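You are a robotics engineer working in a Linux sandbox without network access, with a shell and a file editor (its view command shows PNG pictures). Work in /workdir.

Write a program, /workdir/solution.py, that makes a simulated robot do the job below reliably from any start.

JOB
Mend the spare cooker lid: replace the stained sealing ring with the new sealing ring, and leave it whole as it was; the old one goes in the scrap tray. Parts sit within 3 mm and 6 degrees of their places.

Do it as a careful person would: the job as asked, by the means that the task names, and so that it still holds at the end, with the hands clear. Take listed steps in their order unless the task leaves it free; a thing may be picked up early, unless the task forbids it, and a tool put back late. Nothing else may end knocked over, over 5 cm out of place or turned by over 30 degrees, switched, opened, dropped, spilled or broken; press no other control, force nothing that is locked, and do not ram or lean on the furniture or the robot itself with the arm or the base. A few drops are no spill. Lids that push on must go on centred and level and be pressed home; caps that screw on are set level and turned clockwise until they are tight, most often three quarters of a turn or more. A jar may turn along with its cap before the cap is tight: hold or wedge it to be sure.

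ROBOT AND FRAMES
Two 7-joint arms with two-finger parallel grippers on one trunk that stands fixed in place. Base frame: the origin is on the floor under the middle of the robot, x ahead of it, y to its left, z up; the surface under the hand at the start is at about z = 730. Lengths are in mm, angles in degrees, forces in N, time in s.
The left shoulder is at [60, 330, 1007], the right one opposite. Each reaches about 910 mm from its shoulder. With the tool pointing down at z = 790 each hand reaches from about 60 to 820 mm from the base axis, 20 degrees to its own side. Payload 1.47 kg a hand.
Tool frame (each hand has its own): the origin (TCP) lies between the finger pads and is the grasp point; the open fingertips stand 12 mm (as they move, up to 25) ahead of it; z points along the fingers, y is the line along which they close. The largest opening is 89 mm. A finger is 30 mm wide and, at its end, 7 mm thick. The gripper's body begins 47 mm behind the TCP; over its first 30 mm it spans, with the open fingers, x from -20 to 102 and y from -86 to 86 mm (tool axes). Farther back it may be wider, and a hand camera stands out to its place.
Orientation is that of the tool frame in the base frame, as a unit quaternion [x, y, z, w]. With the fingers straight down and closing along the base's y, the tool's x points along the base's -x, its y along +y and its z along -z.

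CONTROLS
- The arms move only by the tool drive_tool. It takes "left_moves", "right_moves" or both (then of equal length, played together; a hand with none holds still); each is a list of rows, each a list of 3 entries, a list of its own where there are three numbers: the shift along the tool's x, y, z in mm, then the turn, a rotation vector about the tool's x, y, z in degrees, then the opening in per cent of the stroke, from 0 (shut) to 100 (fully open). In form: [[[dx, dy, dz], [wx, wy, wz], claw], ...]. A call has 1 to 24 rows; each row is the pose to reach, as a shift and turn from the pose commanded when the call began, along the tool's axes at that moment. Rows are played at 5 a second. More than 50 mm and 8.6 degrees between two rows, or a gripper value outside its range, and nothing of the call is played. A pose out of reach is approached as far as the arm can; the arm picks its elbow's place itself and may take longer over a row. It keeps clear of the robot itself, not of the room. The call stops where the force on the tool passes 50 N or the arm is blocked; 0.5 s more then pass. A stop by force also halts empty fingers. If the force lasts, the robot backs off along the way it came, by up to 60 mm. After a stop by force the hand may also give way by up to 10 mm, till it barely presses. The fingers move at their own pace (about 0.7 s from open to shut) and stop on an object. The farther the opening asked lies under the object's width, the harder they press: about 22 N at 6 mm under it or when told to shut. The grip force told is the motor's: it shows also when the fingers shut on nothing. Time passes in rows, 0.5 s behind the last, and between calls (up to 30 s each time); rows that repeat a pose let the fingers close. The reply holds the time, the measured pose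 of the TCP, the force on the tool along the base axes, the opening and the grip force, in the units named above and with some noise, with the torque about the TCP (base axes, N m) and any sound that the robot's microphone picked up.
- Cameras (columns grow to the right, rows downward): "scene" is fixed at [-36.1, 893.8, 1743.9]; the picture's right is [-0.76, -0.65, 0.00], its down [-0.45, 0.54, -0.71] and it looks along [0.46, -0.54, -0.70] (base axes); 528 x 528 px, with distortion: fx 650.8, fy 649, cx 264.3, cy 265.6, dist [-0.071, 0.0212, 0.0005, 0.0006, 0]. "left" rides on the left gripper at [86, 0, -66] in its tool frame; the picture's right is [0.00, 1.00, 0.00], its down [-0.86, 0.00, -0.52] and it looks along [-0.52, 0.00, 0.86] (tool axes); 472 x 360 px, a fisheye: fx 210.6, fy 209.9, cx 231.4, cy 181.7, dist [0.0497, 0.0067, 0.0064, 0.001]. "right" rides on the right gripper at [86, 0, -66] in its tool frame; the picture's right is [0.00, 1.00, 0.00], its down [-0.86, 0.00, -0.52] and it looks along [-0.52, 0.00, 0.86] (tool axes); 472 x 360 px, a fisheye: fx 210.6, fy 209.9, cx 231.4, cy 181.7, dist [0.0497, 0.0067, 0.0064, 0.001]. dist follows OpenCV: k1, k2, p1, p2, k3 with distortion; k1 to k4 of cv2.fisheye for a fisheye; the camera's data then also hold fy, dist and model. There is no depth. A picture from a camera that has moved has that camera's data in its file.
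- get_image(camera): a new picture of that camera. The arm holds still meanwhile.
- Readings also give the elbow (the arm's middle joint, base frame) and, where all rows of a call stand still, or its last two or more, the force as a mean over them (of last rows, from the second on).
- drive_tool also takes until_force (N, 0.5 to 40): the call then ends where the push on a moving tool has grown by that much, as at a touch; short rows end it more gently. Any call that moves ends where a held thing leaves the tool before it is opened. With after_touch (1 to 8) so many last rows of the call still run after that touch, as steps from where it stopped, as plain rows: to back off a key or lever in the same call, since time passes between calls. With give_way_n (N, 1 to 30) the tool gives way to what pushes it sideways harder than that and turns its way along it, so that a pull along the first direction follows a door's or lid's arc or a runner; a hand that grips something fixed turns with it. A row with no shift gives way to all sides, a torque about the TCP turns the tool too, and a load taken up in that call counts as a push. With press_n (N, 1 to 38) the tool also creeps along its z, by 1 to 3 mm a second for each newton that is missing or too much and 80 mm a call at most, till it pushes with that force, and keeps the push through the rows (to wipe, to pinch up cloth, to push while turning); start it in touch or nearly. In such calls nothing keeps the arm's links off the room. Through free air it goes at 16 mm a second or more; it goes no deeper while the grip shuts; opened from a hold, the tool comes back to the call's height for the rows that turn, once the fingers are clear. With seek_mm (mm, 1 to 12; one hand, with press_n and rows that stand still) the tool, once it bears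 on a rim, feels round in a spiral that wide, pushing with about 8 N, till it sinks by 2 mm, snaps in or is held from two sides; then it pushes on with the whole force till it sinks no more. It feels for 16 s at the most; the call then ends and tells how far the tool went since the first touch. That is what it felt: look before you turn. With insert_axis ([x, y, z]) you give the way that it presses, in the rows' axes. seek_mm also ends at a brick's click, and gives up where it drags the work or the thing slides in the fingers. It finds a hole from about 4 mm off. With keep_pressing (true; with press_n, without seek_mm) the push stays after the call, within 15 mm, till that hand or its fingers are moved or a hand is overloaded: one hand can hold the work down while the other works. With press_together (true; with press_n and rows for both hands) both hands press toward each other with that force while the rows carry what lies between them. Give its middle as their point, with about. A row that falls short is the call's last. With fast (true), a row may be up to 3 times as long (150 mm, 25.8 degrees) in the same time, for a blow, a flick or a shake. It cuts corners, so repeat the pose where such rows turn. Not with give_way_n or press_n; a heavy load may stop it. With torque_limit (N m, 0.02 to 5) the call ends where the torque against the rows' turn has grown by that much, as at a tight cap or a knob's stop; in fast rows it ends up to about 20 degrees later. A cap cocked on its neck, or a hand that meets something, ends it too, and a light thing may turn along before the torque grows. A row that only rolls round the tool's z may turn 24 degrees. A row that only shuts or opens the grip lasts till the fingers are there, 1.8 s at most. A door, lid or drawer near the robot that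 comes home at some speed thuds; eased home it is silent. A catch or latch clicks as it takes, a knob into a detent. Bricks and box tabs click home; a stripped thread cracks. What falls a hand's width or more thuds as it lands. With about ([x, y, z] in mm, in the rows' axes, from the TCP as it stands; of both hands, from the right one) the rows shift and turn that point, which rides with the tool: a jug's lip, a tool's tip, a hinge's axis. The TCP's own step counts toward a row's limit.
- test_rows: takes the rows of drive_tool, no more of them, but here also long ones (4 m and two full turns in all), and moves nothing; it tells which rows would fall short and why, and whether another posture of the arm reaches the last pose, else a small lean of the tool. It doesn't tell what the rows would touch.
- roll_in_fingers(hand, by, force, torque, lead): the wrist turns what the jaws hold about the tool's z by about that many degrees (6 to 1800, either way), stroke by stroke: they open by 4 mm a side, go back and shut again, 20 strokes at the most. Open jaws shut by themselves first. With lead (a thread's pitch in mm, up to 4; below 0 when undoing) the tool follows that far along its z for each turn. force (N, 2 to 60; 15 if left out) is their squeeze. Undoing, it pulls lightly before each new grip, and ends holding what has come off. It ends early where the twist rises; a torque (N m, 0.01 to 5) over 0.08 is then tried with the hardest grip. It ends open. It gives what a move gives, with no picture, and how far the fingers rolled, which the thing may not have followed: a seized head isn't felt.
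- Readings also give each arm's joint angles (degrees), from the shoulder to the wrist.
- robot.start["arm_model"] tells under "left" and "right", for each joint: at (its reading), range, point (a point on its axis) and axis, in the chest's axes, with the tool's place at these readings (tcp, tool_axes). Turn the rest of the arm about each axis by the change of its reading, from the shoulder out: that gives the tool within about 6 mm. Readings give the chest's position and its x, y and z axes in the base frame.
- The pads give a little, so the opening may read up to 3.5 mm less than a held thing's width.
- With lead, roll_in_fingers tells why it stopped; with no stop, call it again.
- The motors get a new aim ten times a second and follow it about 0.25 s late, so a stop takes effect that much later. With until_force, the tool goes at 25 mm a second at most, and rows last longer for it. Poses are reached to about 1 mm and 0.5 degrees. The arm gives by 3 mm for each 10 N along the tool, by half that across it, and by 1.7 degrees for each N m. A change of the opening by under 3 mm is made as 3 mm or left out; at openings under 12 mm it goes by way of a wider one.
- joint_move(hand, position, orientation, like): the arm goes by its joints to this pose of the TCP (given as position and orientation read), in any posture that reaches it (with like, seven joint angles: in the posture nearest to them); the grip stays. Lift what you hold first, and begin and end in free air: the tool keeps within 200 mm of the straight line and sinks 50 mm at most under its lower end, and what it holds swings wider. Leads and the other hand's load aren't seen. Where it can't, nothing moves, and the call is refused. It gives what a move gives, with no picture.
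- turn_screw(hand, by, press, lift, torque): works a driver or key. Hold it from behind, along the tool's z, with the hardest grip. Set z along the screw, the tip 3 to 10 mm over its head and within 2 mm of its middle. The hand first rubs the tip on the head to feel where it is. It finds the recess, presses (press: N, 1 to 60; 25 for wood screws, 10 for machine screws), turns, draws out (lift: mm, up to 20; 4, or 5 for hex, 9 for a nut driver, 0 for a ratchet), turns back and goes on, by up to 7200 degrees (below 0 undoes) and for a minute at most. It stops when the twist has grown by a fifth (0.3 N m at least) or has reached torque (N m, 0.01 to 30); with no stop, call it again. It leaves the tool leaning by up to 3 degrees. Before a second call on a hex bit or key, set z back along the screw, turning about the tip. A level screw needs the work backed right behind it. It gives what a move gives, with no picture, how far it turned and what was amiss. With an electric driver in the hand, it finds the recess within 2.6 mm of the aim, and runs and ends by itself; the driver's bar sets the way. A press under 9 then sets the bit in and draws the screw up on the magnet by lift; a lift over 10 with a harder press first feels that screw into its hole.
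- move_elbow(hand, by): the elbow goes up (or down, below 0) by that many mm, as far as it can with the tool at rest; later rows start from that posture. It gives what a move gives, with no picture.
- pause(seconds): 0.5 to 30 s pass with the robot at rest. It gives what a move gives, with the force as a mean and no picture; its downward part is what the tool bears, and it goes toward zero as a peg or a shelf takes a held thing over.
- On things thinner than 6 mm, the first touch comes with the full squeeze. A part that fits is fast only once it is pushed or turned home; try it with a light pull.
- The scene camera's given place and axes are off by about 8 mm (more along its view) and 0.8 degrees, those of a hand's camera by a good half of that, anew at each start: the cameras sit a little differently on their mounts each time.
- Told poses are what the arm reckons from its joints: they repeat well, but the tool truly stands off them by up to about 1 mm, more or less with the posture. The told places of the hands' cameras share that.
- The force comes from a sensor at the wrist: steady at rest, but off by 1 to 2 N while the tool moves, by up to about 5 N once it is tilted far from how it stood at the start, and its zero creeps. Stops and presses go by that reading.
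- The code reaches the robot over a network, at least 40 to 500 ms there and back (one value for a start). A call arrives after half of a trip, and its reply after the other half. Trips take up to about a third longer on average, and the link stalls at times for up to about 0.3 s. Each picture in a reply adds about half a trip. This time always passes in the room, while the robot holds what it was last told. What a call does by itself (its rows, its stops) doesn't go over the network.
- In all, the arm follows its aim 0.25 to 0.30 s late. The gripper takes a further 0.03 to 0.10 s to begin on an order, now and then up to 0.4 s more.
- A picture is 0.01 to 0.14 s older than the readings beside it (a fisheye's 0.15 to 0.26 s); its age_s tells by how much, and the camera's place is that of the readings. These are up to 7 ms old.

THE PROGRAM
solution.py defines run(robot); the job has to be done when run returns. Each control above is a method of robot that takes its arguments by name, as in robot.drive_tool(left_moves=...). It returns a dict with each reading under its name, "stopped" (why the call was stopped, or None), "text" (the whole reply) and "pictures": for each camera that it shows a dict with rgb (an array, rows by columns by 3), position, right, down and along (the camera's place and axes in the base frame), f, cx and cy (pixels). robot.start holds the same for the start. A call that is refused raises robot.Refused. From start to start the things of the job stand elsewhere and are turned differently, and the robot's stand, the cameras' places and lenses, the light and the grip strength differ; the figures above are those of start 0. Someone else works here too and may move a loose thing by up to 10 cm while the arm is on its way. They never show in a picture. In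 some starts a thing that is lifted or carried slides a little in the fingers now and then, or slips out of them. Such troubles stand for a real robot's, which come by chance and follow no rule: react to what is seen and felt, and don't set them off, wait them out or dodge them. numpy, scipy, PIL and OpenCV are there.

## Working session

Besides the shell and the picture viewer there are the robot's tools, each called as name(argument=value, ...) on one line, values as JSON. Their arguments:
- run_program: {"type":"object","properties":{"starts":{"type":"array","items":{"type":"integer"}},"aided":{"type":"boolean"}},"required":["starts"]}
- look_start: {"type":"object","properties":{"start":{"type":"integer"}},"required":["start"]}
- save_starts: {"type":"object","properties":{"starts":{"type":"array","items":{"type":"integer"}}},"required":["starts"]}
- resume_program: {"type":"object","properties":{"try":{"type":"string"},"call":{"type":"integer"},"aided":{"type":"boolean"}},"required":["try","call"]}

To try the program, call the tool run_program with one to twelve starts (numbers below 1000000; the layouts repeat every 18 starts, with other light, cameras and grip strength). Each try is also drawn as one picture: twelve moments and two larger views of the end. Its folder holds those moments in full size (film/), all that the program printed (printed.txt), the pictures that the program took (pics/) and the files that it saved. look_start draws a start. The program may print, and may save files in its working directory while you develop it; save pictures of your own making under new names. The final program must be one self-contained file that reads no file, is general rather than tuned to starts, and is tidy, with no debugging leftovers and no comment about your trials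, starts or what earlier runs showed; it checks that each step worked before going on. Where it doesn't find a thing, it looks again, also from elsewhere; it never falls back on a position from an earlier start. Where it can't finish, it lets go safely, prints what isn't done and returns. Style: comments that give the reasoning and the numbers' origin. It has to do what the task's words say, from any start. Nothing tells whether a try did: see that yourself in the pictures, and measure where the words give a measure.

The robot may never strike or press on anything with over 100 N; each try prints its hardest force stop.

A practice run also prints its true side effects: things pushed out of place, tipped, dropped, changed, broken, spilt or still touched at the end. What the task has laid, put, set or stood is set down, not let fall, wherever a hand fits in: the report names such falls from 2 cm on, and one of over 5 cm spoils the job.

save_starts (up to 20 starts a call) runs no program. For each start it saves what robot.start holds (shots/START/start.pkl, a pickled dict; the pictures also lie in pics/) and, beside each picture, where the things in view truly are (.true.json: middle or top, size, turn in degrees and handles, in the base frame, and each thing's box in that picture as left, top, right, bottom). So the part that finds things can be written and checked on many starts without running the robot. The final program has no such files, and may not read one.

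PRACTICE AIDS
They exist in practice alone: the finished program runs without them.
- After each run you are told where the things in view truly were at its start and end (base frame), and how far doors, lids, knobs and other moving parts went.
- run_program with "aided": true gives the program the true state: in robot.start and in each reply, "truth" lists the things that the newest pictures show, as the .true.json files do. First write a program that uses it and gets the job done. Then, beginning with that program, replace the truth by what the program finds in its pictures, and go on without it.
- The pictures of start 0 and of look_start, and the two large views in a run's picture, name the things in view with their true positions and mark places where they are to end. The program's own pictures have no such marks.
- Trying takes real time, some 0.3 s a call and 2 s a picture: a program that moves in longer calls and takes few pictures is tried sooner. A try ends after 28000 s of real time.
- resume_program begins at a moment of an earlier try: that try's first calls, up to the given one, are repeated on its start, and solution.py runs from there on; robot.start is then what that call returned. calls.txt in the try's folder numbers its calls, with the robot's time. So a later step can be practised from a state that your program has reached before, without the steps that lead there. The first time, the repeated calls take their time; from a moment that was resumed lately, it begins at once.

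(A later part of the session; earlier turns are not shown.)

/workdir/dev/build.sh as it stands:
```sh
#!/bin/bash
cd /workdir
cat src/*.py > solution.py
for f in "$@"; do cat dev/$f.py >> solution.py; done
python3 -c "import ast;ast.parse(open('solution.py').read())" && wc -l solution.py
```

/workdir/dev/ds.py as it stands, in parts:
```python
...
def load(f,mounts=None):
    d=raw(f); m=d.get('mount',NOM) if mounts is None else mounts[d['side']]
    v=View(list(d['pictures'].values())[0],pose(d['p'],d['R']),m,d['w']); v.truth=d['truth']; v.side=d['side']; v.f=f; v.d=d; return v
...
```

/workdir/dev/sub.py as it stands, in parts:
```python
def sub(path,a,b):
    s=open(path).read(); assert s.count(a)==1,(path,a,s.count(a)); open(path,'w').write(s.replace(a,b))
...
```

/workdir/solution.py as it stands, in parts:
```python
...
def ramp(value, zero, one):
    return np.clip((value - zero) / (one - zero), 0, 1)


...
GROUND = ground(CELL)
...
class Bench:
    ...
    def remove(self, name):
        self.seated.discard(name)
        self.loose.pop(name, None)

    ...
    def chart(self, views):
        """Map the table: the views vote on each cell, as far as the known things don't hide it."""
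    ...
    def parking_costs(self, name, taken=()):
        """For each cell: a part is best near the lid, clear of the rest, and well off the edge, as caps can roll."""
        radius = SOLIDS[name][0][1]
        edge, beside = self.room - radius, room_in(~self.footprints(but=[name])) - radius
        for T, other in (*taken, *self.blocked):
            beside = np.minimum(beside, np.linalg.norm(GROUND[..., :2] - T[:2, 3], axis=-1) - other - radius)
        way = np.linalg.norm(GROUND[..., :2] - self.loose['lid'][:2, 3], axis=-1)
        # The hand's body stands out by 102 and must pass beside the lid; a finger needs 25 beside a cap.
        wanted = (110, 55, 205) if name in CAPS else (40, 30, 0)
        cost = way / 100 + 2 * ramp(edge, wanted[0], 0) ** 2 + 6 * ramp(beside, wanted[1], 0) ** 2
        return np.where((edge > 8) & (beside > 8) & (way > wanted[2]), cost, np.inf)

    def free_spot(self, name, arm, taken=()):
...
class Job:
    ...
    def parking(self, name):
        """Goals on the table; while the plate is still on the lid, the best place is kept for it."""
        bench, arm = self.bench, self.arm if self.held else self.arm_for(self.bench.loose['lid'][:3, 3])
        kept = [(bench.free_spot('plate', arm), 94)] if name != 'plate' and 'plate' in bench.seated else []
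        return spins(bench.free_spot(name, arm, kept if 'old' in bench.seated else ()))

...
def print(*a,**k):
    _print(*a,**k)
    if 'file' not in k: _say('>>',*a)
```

```bash
cd /workdir && sed -n 1,370p src/d_job.py
```

```text
# ---------------------------------------------------------------------------------------------------------------
# Recognising a thing near a guessed place
# ---------------------------------------------------------------------------------------------------------------
# The share of an outline that must lie on edges: between what a right fit gets and what one 4 mm off gets.
SURE = {'lid': 0.6, 'tray': 0.55, 'old': 0.45, 'new': 0.5, 'plate': 0.6, 'black': 0.55, 'vent': 0.55, 'orange': 0.55}
FAINT = 0.38  # will do for a cap that is expected, or stands on the table: mirrorings can hide half its outline
FLAT = [5, 5, 0, 0, 0, 0]  # spread of a fit for a round thing that lies on a known level
FREE = [6, 6, 6, 5, 5, 0]  # and for one that may be tilted


def recognise_lid(bench, views, guess):
    """The rim gives its place; it is then turned to where the orange cap, or its red pin, shows."""
    T = fit(views, outline('lid'), pose(guess), [20, 20, 0, 0, 0, 0], 24)
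    colour, z = ('orange', 88) if 'orange' in bench.seated else ('ruby', 84)
    marks = np.array([apply(spun(T, angle), [*FLOAT, z]) for angle in range(360)])
    score = sum(v.sample(cv2.GaussianBlur(v.like(colour) * v.clear, (0, 0), 2), v.project(marks)) for v in views)
    T, sure = best_fit(views, bench.lid_outline(), [spun(T, score.argmax())], [5, 5, 5, 0, 0, 4], [6], 0.6)
    return levelled(T, bench.table), sure


def recognise_tray(bench, views, guess):
    starts = [spun(pose(guess), angle) for angle in range(0, 90, 15)]
    T, sure = best_fit(views, outline('tray'), starts, [20, 20, 3, 0, 0, 15], [24], 0.6)
    return levelled(T, bench.table), sure


def recognise_disc(name, views, guess):
    """A ring or the plate: level if that fits about as well, or else leaning on something."""
    shape = outline(name)
    T, sure = best_fit(views, shape, [pose(guess)], [20, 20, 3, 0, 0, 0], [6, 16], 0.6)
    if sure < 0.85:
        leaning = pose(guess), 0
        for shift, angle, reach in ((0, 22, 24), (9, 0, 6)):  # the second round frees a fit caught on a wrong edge
            starts = [nudged(leaning[0], np.r_[shift * way, angle * way]) for way in (0 * UP, *circle(6))]
            leaning = best_fit(views, shape, starts, [25, 25, 25, 15, 15, 0], [reach], 0.6)
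        if leaning[1] > sure + 0.1 and (tilt(leaning[0]) > 2 or abs(leaning[0][2, 3] - guess[2]) > 9):
            T, sure = leaning
    if name == 'plate':
        T = best_spin(views, plate_holes, T, range(360))
    return T, sure


def restings(name, place):
    """Poses of a cap at a place: on an end, and on its side in eight directions."""
    r, h = CAPS[name]
    return [pose(place)] + [pose(place + r * UP, turn(90 * way)) @ pose(-h / 2 * UP) for way in circle(16)[:8]]


def recognise_cap(name, views, guess):
    """A cap on a level, or else lodged askew on something; which end is the open one is left to be seen."""
    T, sure = best_fit(views, outline(name), restings(name, guess), [8, 8, 0, 0, 0, 12], [9], 0.6)
    if len(views) > 1 and sure < 0.8:
        starts = [pose(middle(name, T) - sunk * UP, turn(angle * way)) @ pose(-CAPS[name][1] / 2 * UP)
                  for sunk in (0, 8) for angle in (30, 60, 90) for way in circle(10)]
        askew = best_fit(views, outline(name), starts, [8, 8, 6, 15, 15, 15], [9], 0.6)
        if askew[1] > sure + 0.12:
            T, sure = askew
    return reversed_cap(name, T) if tilt(T) > 135 else T, sure


def recognise(bench, name, views, guess):
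    """Pose of a thing that stands near a guessed place, and the share of its outline that the views bear out."""
    if name not in SEATS:
        return (recognise_lid if name == 'lid' else recognise_tray)(bench, views, guess)
    T, sure = (recognise_cap if name in CAPS else recognise_disc)(name, views, guess)
    if name in CAPS and bench.distance(middle(name, T)) < 2 and apart(T, bench.seat(name)) > 4:
        return T, 0.0  # inside another body: the plate's hub or a piece of a ring looks much like a cap
    if tilt(T) < 0.01 and abs(T[2, 3] - bench.table) < 3:
        T = levelled(T, bench.table)
    return T, sure


def strays(bench, name, views):
    """What may be a cap that fell on the lid: its share, its pose and its level, the likeliest first.

    Colour is no guide on bare metal, so all places are tried: on the plate, and in the gutter round the ring.
    Of the many poses on its side, only those with most edges near them are worth a fit."""
    shape, span = outline(name), range(-108, 109, 9)
    places = np.vstack([[(x, y, 77) for x in span for y in span if math.hypot(x, y) < 100], 110 * circle(72) + 65 * UP])
    starts = [(T, place[2]) for place in apply(bench.loose['lid'], places) for T in restings(name, place)]
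    edgy = [np.inf if tilt(T) < 1 else sum(f[3].sum() for f in edges(views, shape, T, 4)) for T, _ in starts]
    fits = [(*best_fit(views, shape, [starts[i][0]], [8, 8, 1, 0, 0, 12], [9], 0.6)[::-1], starts[i][1])
            for i in np.argsort(edgy)[-len(places) - 150:]]
    return sorted((each for each in fits if each[0] > 0.3 and bench.distance(middle(name, each[1])) > 2),
                  key=lambda each: -each[0])


def reversed_cap(name, T):
    return T @ pose(CAPS[name][1] * UP, turn([180, 0, 0]))


# ---------------------------------------------------------------------------------------------------------------
# Ways to move a part. Moves are: grips (tool poses in the part's frame), for each goal and grip the tool's pose
# at the goal, and for each goal and grip a cost.
# ---------------------------------------------------------------------------------------------------------------
def spins(T):
    """Goals at T in every turn about its axis, for a round part; keeping its turn is liked best."""
    return [(spun(T, angle), 0.4 * (angle != 0) + abs(angle) / 150) for angle in range(-170, 190, 10)]


def moves(name, goals):
    """Moves that take an upright part from above, to goals of (pose, cost).

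    The fingertips' lowest corner stays 4 mm over a cap's underside, 3 mm over the plate's sheet, and 9.5 mm over
    a ring's underside, which is just above the wall that the ring sits around."""
    low = 4 if name in CAPS else 9.5 if name in RINGS else 6
    top, grips, costs = SOLIDS[name][-1][3], [], []
    for lean in (0, 5, -5) if name in RINGS else (0, 4, 8, 12, 16, 22, -10, -20):
        tip = low + 15 * abs(math.sin(math.radians(lean)))
        for heading in range(0, 360, 10):
            axes = aimed(heading, lean)
            at = (tip + top) / 2 * UP - axes[:, 2] * (fingertip(WIDTH[name]) - (top - tip) / 2 / -axes[2, 2])
            for offset in (94, -94) if name in RINGS else (0,):
                grips.append(pose(at + offset * axes[:, 1], axes))
                costs.append(abs(lean) / (4 if name in RINGS else 10))
    grips = np.array(grips)
    return grips, np.array([T @ grips for T, _ in goals]), np.array([cost + np.array(costs) for _, cost in goals])


def tipping_stations(bench, arms, name):
    """Places and headings at which a hand that leans in can take a cap, and their costs."""
    parking = bench.parking_costs(name)[::8, ::8]
    spots, parking = GROUND[::8, ::8][np.isfinite(parking)] + bench.table * UP, parking[np.isfinite(parking)]
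    stations = np.array([pose(spot, turn(heading * UP)) for spot in spots for heading in range(0, 360, 15)])
    body = (stations @ [45, 0, 0, 1])[:, :3]  # the hand's body reaches 108 round this point, lower than the lid is
    room = np.minimum(np.linalg.norm((body - bench.loose['lid'][:3, 3])[:, :2], axis=1) - 120,
                      lookup(bench.headroom, body))
    strain = np.min([sum(arm.strain(stations @ pose(60 * UP, aimed(0, lean))) for lean in (-10, 55))
                     for arm in arms], 0)
    costs = np.repeat(parking, 24) + 6 * ramp(room, 130, 95) + strain
    best = np.argsort(costs)[:150]
    return stations[best], costs[best]


def tipping_moves(bench, arms, name):
    """Moves that tip a fallen cap a quarter turn toward upright.

    Between leaning in by 10 and out by 55, the hand turns it by 65 degrees. That is past the 32 to 58 at which
    these caps topple, so it settles on its next face. Where no such grip fits, it is first laid at a station,
    with its top pointing along the station's heading."""
    T, (r, h) = bench.loose[name], CAPS[name]
    lying, toward = on_side(T), azimuth(T[:3, 2])
    stations, station_costs = tipping_stations(bench, arms, name)
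    # A cap that is as high as it is wide can also be taken by its ends.
    turns = range(0, 360, 90 if h == 2 * r else 180) if lying else range(0, 360, 20)
    grips, ends, costs = [], [], []
    # In the lid's gutter, only a corner of each finger fits: they then take it aside, and spare more over its bed.
    for angle, lean, aside, spare in itertools.product(turns, (-10, 4, 12, 20, 28), (0, 9, -9, 14, -14), (2, 4, 6, 8)):
        axes, tips = aimed(toward + angle, lean), lean < 0 and not (lying and angle)
        ahead = (r if lying else h / 2) - spare - 15 * abs(math.sin(math.radians(lean)))
        if ahead + 12 * abs(math.sin(math.radians(lean))) < 3:  # the pads must reach past its middle
            continue
        grip = inv(T) @ pose(middle(name, T) + axes @ [aside, 0, ahead - fingertip(2 * r)], axes)
        end = pose(axes=aimed(angle * lying, 55 if tips else lean))
        lowest = min(apply(end, hand_points(2 * r))[:, 2].min() - 1.5,
                     apply(end @ inv(grip), lumps(name)[0])[:, 2].min())
        end[:3, 3] = -middle(name, end @ inv(grip)) * [1, 1, 0] - lowest * UP
        grips.append(grip)
        ends.append(stations @ end)
        costs.append(station_costs + 8 * (not tips) + 9 * (aside != 0) + spare)
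    return np.array(grips), np.stack(ends, 1), np.stack(costs, 1)


# ---------------------------------------------------------------------------------------------------------------
# The job
# ---------------------------------------------------------------------------------------------------------------
class Job:
    def __init__(self, robot):
        self.bench, self.arms = Bench(), [Arm(robot, 'left'), Arm(robot, 'right')]
        self.arm = None      # the arm at work; the other one rests
        self.held = None     # name of the part in its hand
        self.hold = None     # and the part's pose in the tool's frame
        self.lost = {}       # name: last known pose, of the things that have to be searched for
        self.tops = {}       # cap: the arm that felt its top while it was still clicked on, and the height

    # --- Moving about ---------------------------------------------------------------------------------------------
    def use(self, arm):
        if self.arm not in (None, arm):
            self.retire()
        self.arm = arm

    def retire(self):
        try:
            self.travel(self.arm.rest, STROKE)
        except Mishap:
            if self.arm.tool[2, 3] < self.bench.table + 220:  # from higher up, a move by the joints clears the lid
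                raise
        self.arm.unwind()
        self.arm = None

    def arm_for(self, point):
        """The nearer arm; the one at work if it is nearly as near."""
        return min(self.arms, key=lambda a: np.linalg.norm(point[:2] - a.shoulder[:2]) - 30 * (a is self.arm))

    def travel(self, goal, opening=None):
        """Go to a pose. A hand that leans far drags the elbow about, so it leans and rights itself on the spot."""
        for T in (self.arm.aim, goal):
            if leans_far(T):
                self.hop(pose(T[:3, 3] + 20 * UP, aimed(self.arm.bearing(T) + self.arm.twist(T))))
        self.hop(goal, opening)

    def hop(self, goal, opening=None):
        """Up, across and down, no higher than it takes, as height costs reach.

        A long way passes 25 over all that is known, and so over any flat part that was moved meanwhile."""
        arm = self.arm
        points = [hand_points(arm.width), hand_points(arm.width if opening is None else opening)]
        if self.held:
            points.append(apply(self.hold, np.vstack(lumps(self.held))))
        margin = 25 if np.linalg.norm((goal - arm.aim)[:2, 3]) > 70 else 8
        for height in min(arm.aim[2, 3], goal[2, 3]) + np.arange(0, 240, 6):
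            start, end = (raised(T, max(0, height - T[2, 3])) for T in (arm.aim, goal))
            start, end = (arm.reachable(T, T[:3, 3], 634) for T in (start, end))
            path = np.array([start] + arm.line(start, end, 12))
            if self.bench.distance(apply(path, np.vstack(points)), but=[self.held]).min() > margin:
                break
        if opening is not None:
            if height > arm.aim[2, 3] and opening > arm.opening:
                arm.go(start, step=40)  # the fingers open only once they are clear
            arm.opening = opening
        self.carry(start, end, goal, step=20 if self.held else 40)

    def carry(self, *goals, step):
        try:
            self.arm.go(*goals, step=step)
        finally:
            self.check_held()

    def check_held(self):
        if self.held and abs(self.arm.width - WIDTH[self.held]) > 5.5:  # the pads give by up to 3.5 mm
            name, self.held = self.held, None
            self.lost[name] = self.arm.tool @ self.hold
            self.arm.jaws(WIDTH[name] + 9)  # a cap that was squeezed up behind the pads must not ride along
            raise Mishap('it is not in the hand')

    def peek(self, point, height, twist=0):
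        """A picture of a point from about that high over it."""
        arm, bench, point = self.arm, self.bench, np.array(point, float)
        inward = bench.loose.get('lid', pose([600, 0, 0]))[:2, 3] - [100, 0]
        for _ in range(40):
            heading = arm.bearing(pose(point)) + twist
            # The camera looks back by 31 degrees, and the fingers fill the picture's lower part.
            T = pose(point + turn(heading * UP) @ [0.3 * height - 86, 0, height - 66], aimed(heading))
            T = arm.reachable(T, point, 612)
            hand = apply(T, hand_points(STROKE))
            if bench.distance(hand).min() < 25:
                height += 10
            elif lookup(bench.headroom, hand).min() < 20 or arm.strain(T) > 0.8 + (twist / 90) ** 2:
                point[:2] += 10 * unit(inward - point[:2])  # the lens is wide enough to look from aside
            else:
                break
        self.travel(T, STROKE)
        return arm.look()

    # --- Finding things -------------------------------------------------------------------------------------------
    def unhidden(self, view, name):
        """The view without the part in the hand and the things that stand as high as the named one, or higher."""
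        bench = self.bench
        level = bench.table + 5 if name == 'lid' else bench.loose[name][2, 3] - 2
        hiding = {other: T for other, T in bench.loose.items()
                  if other != name and T[2, 3] + 8 * (other == 'lid') > level}
        if self.held:
            hiding[self.held] = view.tool @ self.hold
        return view.without(hiding)

    def confirm(self, name, view):
        """Refit a thing near where it is thought to be, and return the fit. What isn't there is forgotten."""
        name = 'lid' if name in self.bench.seated else name
        before = self.bench.loose[name]
        shape = self.bench.lid_outline() if name == 'lid' else whole_plate if name == 'plate' else outline(name)
        level = tilt(before) < 0.01
        # The tool's told height is off by a millimetre or two with the posture; a big thing's size shows that.
        spread = FLAT[:5] if name in CAPS else [5, 5, 1, 0, 0] if level else FREE[:5]
        spread.append(3 * (name in ('lid', 'tray', 'plate') or on_side(before)))
        T, sure = best_fit([self.unhidden(view, name)], shape, [before], spread, (4, 12))
        if sure < (FAINT if name in CAPS else SURE[name]) or (level and abs(T[2, 3] - before[2, 3]) > 5):
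            self.forget(name)
            raise Mishap(f'the {TITLES[name]} is not where it was')
        self.bench.loose[name] = levelled(T, before[2, 3]) if level else T
        return T

    def forget(self, name):
        """Have a thing searched for; till then it is still avoided where it was."""
        for each in (name, 'lid') if name in self.bench.seated else (name,):
            self.lost[each] = self.bench.things()[each]

    def candidates(self, name, view):
        """What may be the thing in one view from afar, the likeliest first: its share, its pose and its level."""
        found = [(*recognise(self.bench, name, [view], guess)[::-1], guess[2])
                 for guess in self.bench.guesses(name, view)]
        return sorted((each for each in found if each[0] > 0.3), key=lambda each: -each[0])

    def examine(self, name, T, level):
        """Look at a candidate closely from three sides. True if it is the thing, which is then known."""
        bench, point = self.bench, middle(name, T)
        self.use(self.arm_for(point))
        twists = (0,) if name == 'lid' else (-75, 0, 75)  # views agree only once the lid has calibrated them
        views = [self.peek(point, 130 if name in CAPS else 250, twist) for twist in twists]
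        T, sure = recognise(bench, name, views, np.array([*point[:2], level]))
        if sure < (FAINT if name in CAPS and tilt(T) < 1 and T[2, 3] < bench.table + 1 else SURE[name]):
            return False
        if name in SEATS and apart(T, bench.seat(name)) < 3 and tilt(T) < 3:
            bench.seated.add(name)
            return True
        bench.loose[name] = T
        if name in CAPS:
            bench.loose[name] = self.right_way_round(name, T, views)
        return True

    def right_way_round(self, name, T, views):
        """A cap's pose, or that with its ends swapped.

        From above, the bore shows as a spot a quarter as bright as the face. Of a cap on its side, neither end
        shows from here: its top is taken to point as it last did, or else away, till the gripping hand sees it."""
        if tilt(T) < 45:
            wrong = hollowness(views, name, reversed_cap(name, T)) > 0.4
        else:
            wrong = T[:3, 2] @ (self.lost.get(name, pose())[:3, 2] + [0.3, 0, 0]) < 0
        return reversed_cap(name, T) if wrong else T

    def sightings(self, name):
        """What may be a thing: near where it was last seen, then (a cap) on the lid, then all over the table."""
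        places = [np.array([x, y, self.bench.table]) for x in (620, 400) for y in (110, -110, 330, -330)]
        if name in self.lost:
            last = np.array([*self.lost[name][:2, 3], self.bench.table])
            places = [last] + sorted(places, key=lambda place: np.linalg.norm(place - last))
        for place in places:
            self.use(self.arm_for(place))
            yield from self.candidates(name, self.peek(place, 300))[:2]
            if name in CAPS and place is places[0]:
                centre = apply(self.bench.loose['lid'], SEATS['plate'])
                self.use(self.arm_for(centre))
                yield from strays(self.bench, name, [self.peek(centre, 165, twist) for twist in (-75, 0, 75)])[:1]

    def search(self, name):
        if name != 'lid':
            self.bench.remove(name)
        if not any(self.examine(name, T, level) for _, T, level in self.sightings(name)):
            raise GiveUp(f'the {TITLES[name]} is nowhere to be seen')
        self.lost.pop(name, None)

    def find(self, *names):
        for name in names:
            if name in self.lost or name not in self.bench.things():
                self.search(name)

    def take_stock(self):
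        """See that all loose things lie where they did, as one may have been moved into the way."""
        for name, T in list(self.bench.loose.items()):
            self.use(self.arm_for(T[:3, 3]))
            with contextlib.suppress(Mishap):
                self.confirm(name, self.peek(middle(name, T), 200))
        self.find('lid', *self.lost)
        self.retire()  # from rest, the arm comes back in a fresh posture

    def inspect_lid(self):
        """A look at the lid from straight above, by the arm at work."""
        view = self.peek(apply(self.bench.loose['lid'], [0, 0, 77]), 165)
        self.confirm('lid', view)
        return view

    # --- Getting ready --------------------------------------------------------------------------------------------
    def survey(self):
        """Find the lid, measure both cameras' mounts on it, and map the table."""
        bench = self.bench
        self.spot('lid')
        for arm in self.arms:
            arm.unwind()
```

```bash
cd /workdir && sed -n 371,740p src/d_job.py
```

```text
        self.arm = None
        self.find('lid')
        main = self.arm_for(bench.loose['lid'][:3, 3])
        views = {arm: self.calibrate(arm) for arm in sorted(self.arms, key=lambda arm: arm is main)}
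        # Level views can't tell a higher lid from a lower camera; one touch of the retaining cap settles that.
        bench.table = self.feel_top('black') - SEATS['black'][2] - CAPS['black'][1]
        bench.loose['lid'] = levelled(bench.loose['lid'], bench.table)
        for arm in views:
            self.remount(arm, views[arm], 4)
            arm.first_view.camera = arm.first_view.tool @ arm.mount
        self.spot('new')
        self.spot('tray')
        for names in ((), ('new', 'tray')):  # the map keeps a search off the walls, and is better for what it finds
            self.find(*names)
            bench.chart([view for arm in views for view in (arm.first_view, *views[arm])])

    def spot(self, name):
        """Take a thing's place from the pictures of the start, or at least a hint where to search for it."""
        seen = [each for arm in self.arms for each in self.candidates(name, arm.first_view)]
        if seen and name not in self.bench.loose:
            sure, T, _ = max(seen, key=lambda each: each[0])
            known = self.bench.loose if sure >= SURE[name] else self.lost
            known[name] = levelled(T, self.bench.table)

    def calibrate(self, arm):
        """Pictures of the lid: turning the hand shows the camera's place, rising its slant, going aside its turn."""
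        self.use(arm)
        views, across = [], turn(arm.bearing(self.bench.loose['lid']) * UP) @ [0, 1, 0]
        for twist, height, aside in ((0, 220, 0), (90, 160, 0), (0, 145, 80), (0, 145, -80), (-90, 160, 0)):
            views.append(self.peek(apply(self.bench.loose['lid'], [0, 0, 77]) + aside * across, height, twist))
            sure = self.remount(arm, views, 16)
        if sure < SURE['lid']:
            self.forget('lid')
            raise Mishap('the pictures of the lid disagree')
        return views

    def remount(self, arm, views, reach):
        shape = joined(self.bench.lid_outline(), lambda eye: [hoop(94.2, 77, 120, 'metal')])
        for view in views:
            view.camera = view.tool @ arm.mount
        lid = fit(views, shape, self.bench.loose['lid'], [8, 8, 0, 0, 0, 4], reach, remount=True)
        self.bench.loose['lid'], arm.mount = lid, inv(views[0].tool) @ views[0].camera
        return share(views, shape, lid)

    def feel_top(self, name, force=0):
        """Height of a seated cap's top, felt with the shut fingertips, after they have pressed it with force."""
        arm, top = self.arm, apply(self.bench.seat(name), [0, 0, CAPS[name][1]])
        for lean in (0, 4, 8, 12, 16, 22):
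            axes, tip = aimed(arm.bearing(pose(top)), lean), [-13 if lean else 0, 0, fingertip(0)]  # its lowest edge
            T = pose(top - axes @ tip, axes)
            if arm.stretch(raised(T, 20)) < 620:
                break
        self.travel(raised(T, 14), 0)
        arm.go(raised(T, 6), step=4)
        if not arm.feel(raised(T, -10), 2, 1):
            self.forget(name)
            raise Mishap(f'the {TITLES[name]} is not there to be felt')
        if force:
            arm.push(force)
            return self.feel_top(name)
        return apply(arm.tool, tip)[2]

    # --- Taking and setting down ----------------------------------------------------------------------------------
    def cramp(self, tools, opening, name):
        """Cost of the open hand's nearness to other things. What it stands over counts only if it is touched."""
        points = apply(tools, hand_points(opening))
        gap, beside = (self.bench.distance(points + lift * UP, but=[name]).min(-1) for lift in (0, 6))
        tall = lookup(self.bench.headroom, points).min(-1)
        return np.where(gap > 0.3, 5 * ramp(beside, 7, 1) + 4 * ramp(tall, 20, 0), np.inf)

    def plan(self, name, grips, ends, costs):
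        """Of the moves, the one that suits both its ends best: its arm, grip, opening and goal."""
        sources, openings = self.bench.things()[name] @ grips, WIDTH[name] + np.array([14, 7])
        cramps = np.array([self.cramp(sources, opening, name) for opening in openings]) + [[0], [1.5]]
        costs = np.array([costs + cramps.min(0) + arm.strain(pose(30 * UP) @ sources)
                          + arm.strain(pose(30 * UP) @ ends) + 0.7 * (arm is not self.arm) for arm in self.arms])
        least, best = np.inf, None
        for index in np.argsort(costs, axis=None)[:600]:
            a, e, g = np.unravel_index(index, costs.shape)
            if costs[a, e, g] >= least:
                break
            cost = costs[a, e, g] + self.cramp(ends[e, g], WIDTH[name] + 9, name)
            if cost < least:
                least = cost
                best = self.arms[a], grips[g], openings[cramps[:, g].argmin()], ends[e, g] @ inv(grips[g])
        if best is None:
            raise GiveUp(f'no hand fits around the {TITLES[name]}')
        return best

    def take(self, name, options):
        """Grip a part for one of the moves and lift it clear. Returns the goal that the grip was chosen for."""
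        bench = self.bench
        for _ in range(5):  # a part that has shifted gets a new plan and another look
            arm, grip, opening, goal = self.plan(name, *options)
            self.use(arm)
            planned = bench.things()[name]
            self.travel(backed(planned @ grip, 32 if name in CAPS else 45), opening)
            view = arm.look()
            self.confirm(name, view)
            T, seated = bench.things()[name], name in bench.seated
            if on_side(T) and hollowness([view], name, reversed_cap(name, T)) > 0.4:
                bench.loose[name] = reversed_cap(name, T)
                raise Mishap('it lies the other way round')
            if apart(T, planned) < 4:
                break
        else:
            raise Mishap('it does not lie still')
        arm.go(backed(T @ grip, 22), step=12)
        arm.feel(T @ grip, 4, 3)
        arrived = apart(arm.tool, T @ grip) < 3
        if arrived:
            arm.jaws(0)
        if not arrived or abs(arm.width - WIDTH[name]) > 5.5:
            self.forget(name)
            self.withdraw(opening)
            raise Mishap('the fingers did not get hold of it')
        self.held, self.hold = name, inv(arm.tool) @ T
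        if name in CAPS:
            self.hold[1, 3] = 0  # the jaws centre it
            if seated:
                self.unclick()
        bench.remove(name)
        if seated and name in RINGS:
            # Lifted by one side, it jams where its far side rubs on the lid's wall, which leaves it 2 mm all round.
            inward = unit((T - arm.aim)[:3, 3] * [1, 1, 0])
            self.carry(*(pose(a * inward + b * UP) @ arm.aim for a, b in ((1, 1), (1.5, 8), (5, 11), (5, 16))), step=2)
        else:
            self.carry(raised(arm.aim, PIN[name] + 6 if seated else 12), step=4)
        if not seated and tilt(T) < 45 and not self.remeasure(arm.look()):
            self.lost[name] = T  # there is no telling how it hangs, so it goes back where it lay
            arm.feel(raised(arm.aim, -16), 2, 1.5)
            self.release()
            raise Mishap('it is not in the hand as planned')
        return goal

    def unclick(self):
        """Draw a cap off its catch, which lets go at about 5 N; a harder pull would lift the lid."""
        arm, start, rest = self.arm, self.arm.tool, self.arm.force[2]
        arm.play(arm.line(start, raised(start, 6), 1) + [raised(start, 6)])
        if rest - arm.force[2] > 4:
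            arm.go(start, step=2)
            self.release()
            raise Mishap('it did not come off')

    def withdraw(self, opening):
        self.arm.jaws(opening)
        self.arm.go(backed(self.arm.aim, 14), step=5)
        self.arm.go(backed(self.arm.aim, 20))

    def release(self):
        name, self.held = self.held, None
        self.withdraw(WIDTH[name] + 9)

    def remeasure(self, view):
        """Refit the part in the hand, where it may have slid. False if the picture doesn't bear out its pose."""
        name, views = self.held, [view.in_tool()]
        if name in CAPS:
            T, sure = best_fit(views, outline(name), [self.hold], [4, 0.2, 0, 0, 0, 0], (3, 9))
            # Seen from this one side, a slide along the fingers looks like one across them.
            if apart(T, self.hold) > 1.8 or sure < FAINT:
                return False
        else:
            pads = pose([0, 0, 22])  # it swivels between them
            starts = [pads @ pose(axes=turn(swivel)) @ inv(pads) @ self.hold
                      for swivel in ([0, 0, 0], *(12 * np.eye(3)), *(-12 * np.eye(3)))]
            T, sure = best_fit(views, outline(name), starts, FREE, (4, 16))
            if name == 'plate':
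                T = best_spin(views, plate_holes, T, sorted(range(-30, 31), key=abs))
                T, sure = best_fit(views, whole_plate, [T], [1] * 6, [3])
            if sure < SURE[name]:
                return False
        self.hold = T
        return True

    def tool_for(self, goal):
        """The tool's pose that brings the held part to the goal."""
        return goal @ inv(self.hold)

    def set_down(self, goal, holder=None):
        """Lower the held part till it stands, let go, and see that it lies there."""
        name, arm, bench = self.held, self.arm, self.bench
        self.travel(raised(self.tool_for(goal), 34 if holder else 16))
        if name not in CAPS:
            view = arm.look()
            self.remeasure(view)
            if holder:
                before = bench.loose[holder]
                self.confirm(holder, view)
                goal = bench.loose[holder] @ inv(before) @ goal
            self.carry(raised(self.tool_for(goal), 24 if holder else 12), step=8)
        touched = arm.feel(raised(self.tool_for(goal), -12), 2, 1.5)
        self.check_held()
        if not touched or arm.tool[2, 3] - self.tool_for(goal)[2, 3] > 9:
            if holder:
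                self.forget(holder)
            else:
                bench.blocked.append((goal, 0))
            self.carry(raised(arm.aim, 20), step=8)
            raise Mishap('it did not come to stand on the level')
        T = arm.tool @ self.hold
        self.release()
        if tilt(goal) < 1:
            bench.loose[name] = levelled(T, goal[2, 3])
            self.confirm(name, arm.look())
        else:  # a tipped cap has yet to be seen where it settles
            self.lost[name] = T
            self.retire()

    def parking(self, name):
        """Goals on the table; while the plate is still on the lid, the best place is kept for it."""
        bench, arm = self.bench, self.arm if self.held else self.arm_for(self.bench.loose['lid'][:3, 3])
        kept = [(bench.free_spot('plate', arm), 94)] if name != 'plate' and 'plate' in bench.seated else []
        return spins(bench.free_spot(name, arm, kept if 'old' in bench.seated else ()))

    def put_aside(self):
        """Set the part in the hand on the table, so that it can be taken anew."""
        T, goals = self.arm.aim @ self.hold, self.parking(self.held)
        if self.held in CAPS and tilt(T) > 20:  # a fallen cap goes down as it hangs
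            drop = apply(T, lumps(self.held)[0])[:, 2].min() - T[2, 3]
            goals = [(raised(S, -drop) @ pose(axes=T[:3, :3]), 0) for S, _ in goals]
        tools = np.array([self.tool_for(S) for S, _ in goals])
        costs = self.arm.strain(tools) + [cost for _, cost in goals]
        costs += np.minimum(self.cramp(tools, WIDTH[self.held] + 9, self.held), 20)
        self.set_down(goals[costs.argmin()][0])

    # --- The steps ------------------------------------------------------------------------------------------------
    def lay_out(self, name):
        """See that a part lies level on the table, the right way up."""
        for _ in range(8):
            self.find(name)
            T = self.bench.things()[name]
            if tilt(T) < 1 and T[2, 3] < self.bench.table + 1:
                return
            fallen = name in CAPS and tilt(T) > 45
            options = tipping_moves(self.bench, self.arms, name) if fallen else moves(name, self.parking(name))
            self.set_down(self.take(name, options))
        raise GiveUp(f'the {TITLES[name]} could not be set upright')

    def take_off(self, name):
        if name in CAPS and name not in self.tops:
            self.use(self.arm_for(self.bench.loose['lid'][:3, 3]))
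            self.tops[name] = self.arm, self.feel_top(name)
        self.lay_out(name)

    def scrap(self, name):
        self.find('tray')
        self.set_down(self.take(name, moves(name, spins(raised(self.bench.loose['tray'], 4)))), holder='tray')

    def put_on(self, name):
        if name not in self.bench.seated:
            self.lay_out(name)
            self.fit_on(name)
        if not (self.is_clicked(name) if name in CAPS else self.is_seated(name)):
            self.lay_out(name)
            raise Mishap('it was not home')

    def fit_on(self, name):
        """Bring a part over its seat, look at both in one picture, and feel it down."""
        bench = self.bench
        if name not in CAPS:  # a big part hides the lid once it is held over it
            self.use(self.plan(name, *self.seating(name))[0])
            self.inspect_lid()
        place = inv(bench.loose['lid']) @ self.take(name, self.seating(name))
        arm = self.arm
        hover = raised(self.tool_for(bench.loose['lid'] @ place), PIN[name] + (10 if name == 'plate' else 20))
        self.travel(hover @ pose([-16 * (name in CAPS), 0, 0]))  # a cap stands back, or it would hide its pin
        view = arm.look()
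        if not self.remeasure(view):
            raise Mishap('it has slid in the hand')
        lid = bench.loose['lid'] if name == 'plate' else self.confirm('lid', view)
        if name in PIN_MARKS:  # the pin itself tells its place better than the lid's middle and turn do
            near, sure = best_fit([self.unhidden(view, 'lid')], PIN_MARKS[name], [lid], [1.2, 1.2, 0, 0, 0, 0], [3])
            lid = near if sure > 0.6 else lid
        home = self.tool_for(levelled(lid, bench.table) @ place)
        self.carry(raised(home, PIN[name] + 8), raised(home, PIN[name] + 4), step=6)
        arm.feel(raised(home, -5), 2, 1.2)
        # A bore rubs on its pin with a few newtons; what bears more than that stands beside it.
        for attempt in () if name in RINGS else (lambda: arm.push(6), arm.seek):
            if arm.tool[2, 3] - home[2, 3] > 4:
                attempt()
        self.check_held()
        if arm.tool[2, 3] - home[2, 3] > 4:
            self.carry(raised(arm.aim, home[2, 3] + PIN[name] + 18 - arm.aim[2, 3]), step=4)
            raise Mishap('it did not go down on its seat')
        if name in CAPS:
            arm.push(16)  # the catches take at 10 to 14 N; at about 20 a cap slides in the pads
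        bench.seated.add(name)
        self.release()

    def seating(self, name):
        seat = self.bench.seat(name)
        return moves(name, [(seat, 0)] if name == 'plate' else spins(seat))

    def is_clicked(self, name):
        """A cap is home when it stands as low as it first did; one that rests on its catch is over 1 mm higher."""
        arm, top = self.tops[name]
        self.use(arm)
        return any(abs(self.feel_top(name, force) - top + 0.4) < 1 for force in (0, 18, 26))

    def is_seated(self, name):
        """A ring or plate that hangs on something looks larger on that side, and so off the lid's middle."""
        self.use(self.arm or self.arm_for(self.bench.loose['lid'][:3, 3]))
        view, seat = self.inspect_lid(), self.bench.seat(name)
        shape = ring_top(name) if name in RINGS else lambda eye: [hoop(94.2, 3, 120, 'metal')]
        T, sure = best_fit([view], shape, [seat], FLAT, [4])
        if sure < SURE[name] or apart(T, seat) > 2.8:  # the task allows 3
            self.forget(name)
            self.find('lid', name)
        return name in self.bench.seated

    def finish(self, name):
        self.use(self.arm_for(self.bench.loose[name][:3, 3]))
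        self.inspect_lid()
        self.retire()

    def persist(self, step, name=None):
        """Do a step; after a mishap, free the hand, find what is missing and begin it anew."""
        title = TITLES.get(name, 'survey')
        for attempt in range(8):
            try:
                if self.held:
                    self.put_aside()
                if name is None:
                    return step()
                if attempt in (3, 6):
                    self.take_stock()
                self.find('lid', name)
                return step(name)
            except Mishap as mishap:
                print(f'{title}: {mishap}; trying again')
        raise GiveUp(f'the {title} kept going wrong')

    def let_go(self):
        """Lower the held part onto whatever is under it, and open the fingers."""
        if self.arm.feel(raised(self.arm.aim, self.bench.table - self.arm.aim[2, 3]), 2, 1.5):
            self.release()

    def leave(self):
        """Put down what is held, on the table if that works, and take the empty hand away."""
        for action in (self.put_aside, self.let_go, self.retire):
            if self.arm and bool(self.held) != (action == self.retire):
                try:
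                    action()
                except (Mishap, GiveUp) as trouble:
                    print('While leaving off:', trouble)


def run(robot):
    job = Job(robot)
    steps = [('find the lid', job.survey, None)]
    steps += [(f'take off the {TITLES[name]}', job.take_off, name) for name in ('orange', 'vent', 'black', 'plate')]
    steps += [('scrap the stained ring', job.scrap, 'old')]
    steps += [(f'put on the {TITLES[name]}', job.put_on, name) for name in ('new', 'plate', 'black', 'vent', 'orange')]
    steps += [('look the lid over', job.finish, 'lid')]
    for index, (_, step, name) in enumerate(steps):
        try:
            job.persist(step, name)
        except GiveUp as reason:
            job.leave()
            print(f'Stopped, as {reason}. Not done:', ', '.join(words for words, _, _ in steps[index:]))
            return
    print('The lid has its new ring and is whole again; the stained ring is in the scrap tray.')
```

View /workdir/start0/pics/000_scene.png

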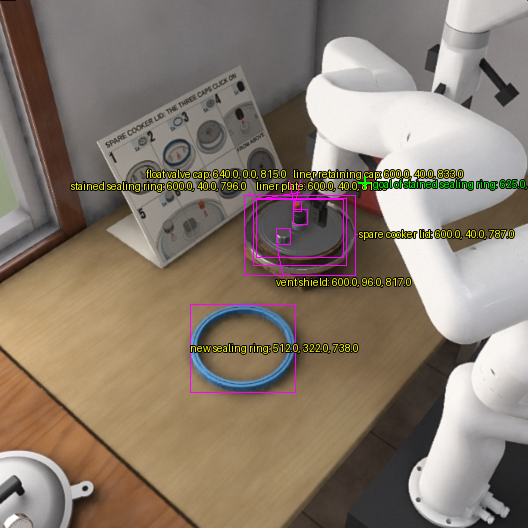

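```bash
cd /workdir && ls runs | tail -30; cat dev/end.py; cat dev/tail.py; cat dev/moved.py; ls shots | head -40
```

```text
022_start13
022_start2
022_start4
022_start7
023_start0
023_start13
023_start2
023_start7
024_start0
024_start13
024_start2
024_start7
025_start14
025_start16
025_start3
025_start5
025_start8
025_start9
026_start20
026_start21
026_start22
026_start23
026_start24
026_start25
026_start26
026_start27
026_start28
026_start29
026_start30
026_start31
# end state and notable events of aided harness runs
import re,glob,sys,math
for r in sorted(sum((glob.glob('runs/'+a) for a in sys.argv[1:]),[])):
    s=open(r+'/log.txt').read(); ev=[l.strip()[3:] for l in s.split('\n') if l.startswith('>>') and 'The lid has' not in l]
    q={}
    for m in re.finditer(r'   (confirm|hold|seated) (\w+) (?:True |False )?q=([\d.]+)',s): k=m[1][0]+m[2][:3]; q[k]=min(q.get(k,1),float(m[3]))
    ey=[int(x) for x in re.findall(r'ey=(-?\d+)',s)]
    print(r[5:],'ok' if 'The lid has' in s else 'FAIL','seek',s.count('seek<'),'ey',min(ey),max(ey),'proud',max(map(float,re.findall(r'proud=([-\d.]+)',s)),default=0),'low',{k:v for k,v in q.items() if v<.6},'snaps',s.count('snap'),'thud' if 'thud' in s else '')


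# ======================= development harness (not part of the final program) =======================
import pickle as _pk, sys as _sys, time as _tm
_SH={'new sealing ring':'new','liner plate':'plate','liner retaining cap':'black','vent shield':'vent','float valve cap':'orange','stained sealing ring':'old','spare cooker lid':'lid','scrap':'tray'}
_T={}; _N=[0]; _J=[None]; _HOOK=[]
def _say(*a): print(*a,file=open('log.txt','a'))
def _upd(g):
    ch=[]
    for t in g.get('truth',[]):
        if t['name'] in _SH:
            k=_SH[t['name']]; v=(list(t.get('centre',t.get('top'))),t['yaw'],t.get('tilt',0))
            if _T.get(k)!=v: ch.append(f"{k}:{','.join(str(int(x)) for x in v[0])}/{int(v[1])}/{v[2]}")
            _T[k]=v
    return ' '.join(ch)
def _who():
    f=_sys._getframe(2); n=[]
    while f:
        if f.f_code.co_name not in ('call','_call','_look','play','go','persist','lay_out','find','<genexpr>','run','_run','<module>','<listcomp>','<dictcomp>','carry','w') and 'self' in f.f_locals and isinstance(f.f_locals['self'],(Job,Arm)): n.append(f.f_code.co_name)
        f=f.f_back
    return n
def _f(a,d=1): return ','.join(f'{x:.{d}f}' for x in np.ravel(a))
_oc=Arm.call
Arm.splay=property(lambda s:abs((s.reading[s.side+'_elbow']-s.shoulder)@unit(np.cross(backed(s.tool,247)[:3,3]-s.shoulder,UP))))
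def _call(s,control,**kw):
    r=_oc(s,control,**kw); _N[0]+=1; l=s.reading
    extra=[x for x in l['text'].split('\n') if not x.startswith(('left_','right_','chest','clock','left joints','right joints','stopped'))]
    j=l[s.side+'_joint angles']
    _say(f"{_N[0]} {l['clock']:.0f}s {s.side[0]} {'<'.join(_who()[:2])} p={_f(s.tool[:3,3])} f={_f(s.force)} w={s.width} t={tilt(s.tool@pose(axes=FLIP)):.0f} j7={j[6]:.0f} ey={l[s.side+'_elbow'][1]:.0f} sp={s.splay:.0f}{' ELBOW' if control=='move_elbow' else ''} {(r or '').split(';')[0].replace('the force on the tool changed by as much as was asked','TOUCH').replace('stopped in ','')} {' '.join(extra)} {_upd(l)}"+(f' J={j}' if control=='joint_move' else ''))
    return r
Arm.call=_call
def _look(s):
    g=s.robot.get_image(camera=s.side); _N[0]+=1; w=_who(); J=_J[0]
    _say(_N[0],'pic','<'.join(w[:3]),_upd(g),g.get('text','') if 'heard' in g.get('text','') else '')
    _pk.dump(dict(pictures=g['pictures'],truth=dict(_T),p=s.tool[:3,3],R=s.tool[:3,:3],w=s.width,side=s.side,mount=s.mount,things=J.bench.things(),held=J.held,hold=J.hold,seated=set(J.bench.seated),table=J.bench.table),open(f"{_N[0]:03d}_{'_'.join(w[:2])}.pkl",'wb'))
    return View(g['pictures'][s.side],s.tool,s.mount,s.width)
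Arm.look=_look
_BOT={'lid':57,'orange':8,'vent':9.7,'black':10,'plate':10,'new':8,'old':8,'tray':4}
def _err(k,T):
    if k not in _T: return _f(T[:3,3])
    return f"err={_f(apply(T,[0,0,_BOT[k]])-_T[k][0])} dyaw={wrap(math.degrees(math.atan2(T[1,0],T[0,0]))-90-_T[k][1]):.1f} tilt={tilt(T):.1f}/{_T[k][2]}"
_osh=share; _Q=[0]
def share(*a,**k):
    _Q[0]=_osh(*a,**k); return _Q[0]
def _wrap(cls,name,after):
    o=getattr(cls,name)
    def w(s,*a,**k):
        try: r=o(s,*a,**k)
        except Mishap as e: _say('   !',name,a[:1] if a and isinstance(a[0],str) else '',e,f'q={_Q[0]:.2f}'); raise
        after(s,r,*a); return r
    setattr(cls,name,w)
def _c(s,r,k,*a): k='lid' if k in s.bench.seated else k; _say('   confirm',k,f'q={_Q[0]:.2f}',_err(k,r))
_wrap(Job,'confirm',_c)
_wrap(Job,'remeasure',lambda s,r,*a:_say('   hold',s.held,r,f'q={_Q[0]:.2f}',_f(s.hold[:3,3]),_err(s.held,s.arm.tool@s.hold)))
_wrap(Job,'remount',lambda s,r,arm,*a:_say('   mount',f'q={r:.2f}',_f(arm.mount[:3,3]),_err('lid',s.bench.loose['lid'])))
_orec=recognise
def recognise(b,k,views,g):
    r=_orec(b,k,views,g)
    if r[1]>.3 or len(views)>1: _say('   recognise',k,len(views),f'q={r[1]:.2f}',_err(k,r[0]))
    return r
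_ohol=hollowness
def hollowness(*a): r=_ohol(*a); _say(f'   hollow {r:.2f}'); return r
_obf=best_fit
def best_fit(*a):
    r=_obf(*a)
    if a[1] in PIN_MARKS.values(): _say(f'   pin q={r[1]:.2f}',_f(r[0][:3,3]-a[2][0][:3,3]))
    _Q[0]=r[1]; _Q[1:]=[r[0]]; return r
_wrap(Job,'is_seated',lambda s,r,k:_say('   seated',k,r,f'q={_Q[0]:.2f}',_f(_Q[1][:3,3]-s.bench.seat(k)[:3,3])))
_wrap(Job,'feel_top',lambda s,r,k,*a:_say('   top',k,f'{r:.2f}',f'proud={r-s.tops[k][1]:.2f}' if k in s.tops else ''))
_wrap(Job,'plan',lambda s,r,k,*a:_say('   plan',k,r[0].side,f'twist={r[0].twist(s.bench.things()[k]@r[1]):.0f}>{r[0].twist(r[3]@r[1]):.0f} lean={tilt(r[1]@pose(axes=FLIP)):.0f} open={r[2]} to={_f(r[3][:3,3],0)}'))
_wrap(Bench,'chart',lambda s,r,*a:_pk.dump((s.room,s.headroom,s.things()),open('chart.bin','wb')))
_oi=Job.__init__
def _init(s,robot): _J[0]=s; _upd(robot.start); _oi(s,robot)
Job.__init__=_init
_print=print
def print(*a,**k):
    _print(*a,**k)
    if 'file' not in k: _say('>>',*a)
import re,glob,sys,math
for r in sorted(sum((glob.glob(a) for a in sys.argv[1:]),[])):
    try: L=open(r+'/log.txt').read().split('\n')
    except OSError: continue
    last={}; plan=''; tool=None
    for l in L:
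        if l.startswith('   plan'): plan=l.split()[1]
        m=re.search(r' p=([-\d.]+),([-\d.]+),([-\d.]+)',l)
        if m: tool=[round(float(x)) for x in m.groups()]
        for k,x,y,z in re.findall(r'(\w+):(-?\d+),(-?\d+),(-?\d+)/',l):
            p=(int(x),int(y),int(z))
            if k in last and math.dist(p,last[k])>15 and abs(p[2]-last[k][2])<2 and p[2]<=741:
                print(r[5:],' '.join(l.split()[:4])[:34],k,last[k][:2],'->',p[:2],'plan',plan,'tool',tool)
            last[k]=p
0
1
10
11
12
13
14
15
16
17
2
3
4
5
6
7
8
9
```

```bash
cd /workdir && for r in runs/026_*; do echo -n "${r:5} "; grep '   plan' $r/log.txt | head -4 | awk '{printf "%s %s %s | ", $2,$3,$NF}'; echo; done; python3 dev/moved.py 'runs/026*'; cat dev/sub.py
```

```text
026_start20 orange right to=480,55,730 | vent right to=560,125,730 | black right to=480,130,730 | plate right to=410,-95,730 | 
026_start21 orange left to=455,185,730 | vent left to=710,215,730 | black left to=480,-130,730 | plate left to=365,-15,730 | 
026_start22 orange right to=405,135,730 | vent right to=670,-180,730 | black right to=365,80,730 | plate right to=315,-65,730 | 
026_start23 orange right to=460,-195,730 | vent right to=405,135,730 | black right to=350,85,730 | plate right to=315,-65,730 | 
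026_start24 orange right to=465,95,730 | vent right to=415,40,730 | black right to=460,-215,730 | plate right to=365,-115,730 | 
026_start25 orange right to=505,135,730 | vent right to=465,80,730 | black right to=435,155,730 | plate right to=415,-65,730 | 
026_start26 orange right to=455,85,730 | vent right to=475,-225,730 | black right to=415,30,730 | plate right to=365,-115,730 | 
026_start27 orange right to=370,90,730 | vent right to=325,155,730 | black right to=660,-245,730 | plate right to=315,-65,730 | 
026_start28 orange left to=430,155,731 | vent left to=650,240,731 | black left to=355,145,731 | plate left to=365,-15,731 | 
026_start29 orange right to=515,145,730 | vent left to=465,90,730 | black left to=725,180,730 | plate left to=410,-55,730 | 
026_start30 orange left to=440,170,729 | vent left to=715,210,729 | black left to=440,240,729 | plate left to=360,5,729 | 
026_start31 orange right to=465,145,730 | vent right to=415,90,730 | black right to=395,170,730 | plate right to=365,-65,730 | 
026_start29 156 326s l hop<travel black (727, 182) -> (765, 220) plan black tool [707, 186, 792]
026_start29 157 pic take<fit_on<put_on black:7 black (765, 220) -> (780, 236) plan black tool [707, 186, 792]
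026_start29 158 328s l hop<travel black (780, 236) -> (797, 253) plan black tool [708, 187, 799]
026_start30 172 358s l hop<travel vent (716, 209) -> (685, 252) plan vent tool [703, 211, 792]
026_start31 151 324s l hop<travel black (395, 170) -> (334, 92) plan black tool [394, 171, 792]
def sub(path,a,b):
    s=open(path).read(); assert s.count(a)==1,(path,a,s.count(a)); open(path,'w').write(s.replace(a,b))
A,B,C,D,T='src/a_vision.py','src/b_arm.py','src/c_bench.py','src/d_job.py','dev/tail.py'
```

```bash
cd /workdir && python3 - <<'E'
exec(open('dev/sub.py').read())
sub(C,'''        cost = way / 100 + 2 * ramp(edge, wanted[0], 0) ** 2 + 6 * ramp(beside, wanted[1], 0) ** 2
''','''        cost = way / 100 + 2 * ramp(edge, wanted[0], 0) ** 2 + 6 * ramp(beside, wanted[1], 0) ** 2
        cost += ramp(np.linalg.norm(GROUND, axis=-1), 600, 720)  # moved by 100, it should still be within reach
''')
E
dev/build.sh && cat dev/ds.py | head -40; python3 - <<'E'
import pickle,glob,sys
sys.path.insert(0,'/workdir')
import numpy as np
import solution as S
class R: pass
st=pickle.load(open('/workdir/shots/0/start.pkl','rb')); r=R(); r.start=st
for run in sorted(glob.glob('/workdir/runs/026_*')):
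    room,head,things=pickle.load(open(run+'/chart.bin','rb'))
    J=S.Job(r); b=J.bench; b.room,b.headroom=room,head
    b.loose={k:things[k] for k in ('lid','new','tray')}
    out=[]
    for n in ('orange','vent','black','plate'):
        g=J.parking(n)[0][0]; b.remove(n); b.loose[n]=g; out.append(f'{n} {g[0,3]:.0f},{g[1,3]:.0f}')
    print(run[-7:],'lid',things['lid'][:2,3].round(),'new',things['new'][:2,3].round(),'tray',things['tray'][:2,3].round(),out)
E
```

```text
1530 solution.py
import sys,glob,pickle,os,time; sys.path[:0]=['src','dev']
import numpy as np, cv2
from mont import mont
np.set_printoptions(precision=2,suppress=True,linewidth=200)
for _f in sorted(glob.glob('src/*.py')): exec(compile(open(_f).read(),_f,'exec'))
RUNS=sorted(glob.glob('runs/010_*'))
NOM=pose([86,0,-66],np.array([[0,1,0],[-.8558,0,-.5173],[-.5173,0,.8558]]).T)
def raw(f): return pickle.load(open(f,'rb'))
def load(f,mounts=None):
    d=raw(f); m=d.get('mount',NOM) if mounts is None else mounts[d['side']]
    v=View(list(d['pictures'].values())[0],pose(d['p'],d['R']),m,d['w']); v.truth=d['truth']; v.side=d['side']; v.f=f; v.d=d; return v
BOT={'lid':57,'orange':8,'vent':9.7,'black':10,'plate':10,'new':8,'old':8,'tray':4}
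def true(v,k):
    c,y,t=v.truth[k]; return pose(np.array(c)-[0,0,BOT[k]],turn([0,0,y+90]))
def diff(A,B): return np.r_[A[:3,3]-B[:3,3],rotvec(A[:3,:3]@B[:3,:3].T)]
def draw(v,items,k=2,crop=None,mask=False):
    im=cv2.resize(v.lens['rgb'],None,fx=k,fy=k,interpolation=cv2.INTER_CUBIC)
    if mask:
        cs,_=cv2.findContours(cv2.resize(v.clear,None,fx=k,fy=k,interpolation=cv2.INTER_NEAREST).astype(np.uint8),cv2.RETR_LIST,cv2.CHAIN_APPROX_NONE); cv2.drawContours(im,cs,-1,(255,0,255),1)
    for shape,T in items:
        for o in shape(apply(inv(T),v.eye)):
            for u in v.project(apply(T,o[0])): 
                if np.abs(u).max()<1000: cv2.circle(im,tuple(int(x) for x in ((u+.5)*k-.5)*16),12,(0,255,0),-1,cv2.LINE_AA,4)
    if crop is not None:
        u=(v.project(np.array(crop[0],float))*k).astype(int); h=int(crop[1]*k); im=cv2.copyMakeBorder(im,h,h,h,h,0); u=np.clip(u,0,[int(472*k-1),int(360*k-1)]); im=im[u[1]:u[1]+2*h,u[0]:u[0]+2*h]
    return im
start20 lid [650. -60.] new [632. 293.] tray [ 588. -331.] ['orange 480,55', 'vent 560,125', 'black 480,130', 'plate 410,-95']
start21 lid [600.  40.] new [583. 325.] tray [ 663. -251.] ['orange 455,185', 'vent 480,-130', 'black 415,130', 'plate 365,-15']
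start22 lid [550. -10.] new [483. 330.] tray [ 526. -329.] ['orange 405,135', 'vent 365,80', 'black 460,175', 'plate 315,-65']
start23 lid [550. -11.] new [569. 292.] tray [ 637. -323.] ['orange 460,-195', 'vent 405,135', 'black 350,85', 'plate 315,-65']
start24 lid [600. -60.] new [570. 265.] tray [ 649. -341.] ['orange 465,95', 'vent 415,40', 'black 455,-245', 'plate 365,-115']
start25 lid [650. -10.] new [655. 288.] tray [ 610. -278.] ['orange 505,135', 'vent 465,80', 'black 435,155', 'plate 415,-65']
start26 lid [600. -60.] new [553. 282.] tray [ 582. -372.] ['orange 455,85', 'vent 510,125', 'black 475,-225', 'plate 365,-115']
start27 lid [550.  -9.] new [452. 264.] tray [ 486. -321.] ['orange 370,90', 'vent 325,150', 'black 290,85', 'plate 315,-65']
start28 lid [601.  41.] new [476. 327.] tray [ 550. -261.] ['orange 430,155', 'vent 625,245', 'black 355,145', 'plate 365,-15']
start29 lid [650. -10.] new [622. 305.] tray [ 582. -311.] ['orange 515,145', 'vent 465,90', 'black 445,165', 'plate 415,-65']
start30 lid [599.  40.] new [584. 318.] tray [ 514. -247.] ['orange 440,170', 'vent 435,245', 'black 365,165', 'plate 360,5']
start31 lid [600. -10.] new [524. 315.] tray [ 589. -289.] ['orange 465,145', 'vent 415,90', 'black 395,165', 'plate 365,-65']
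```

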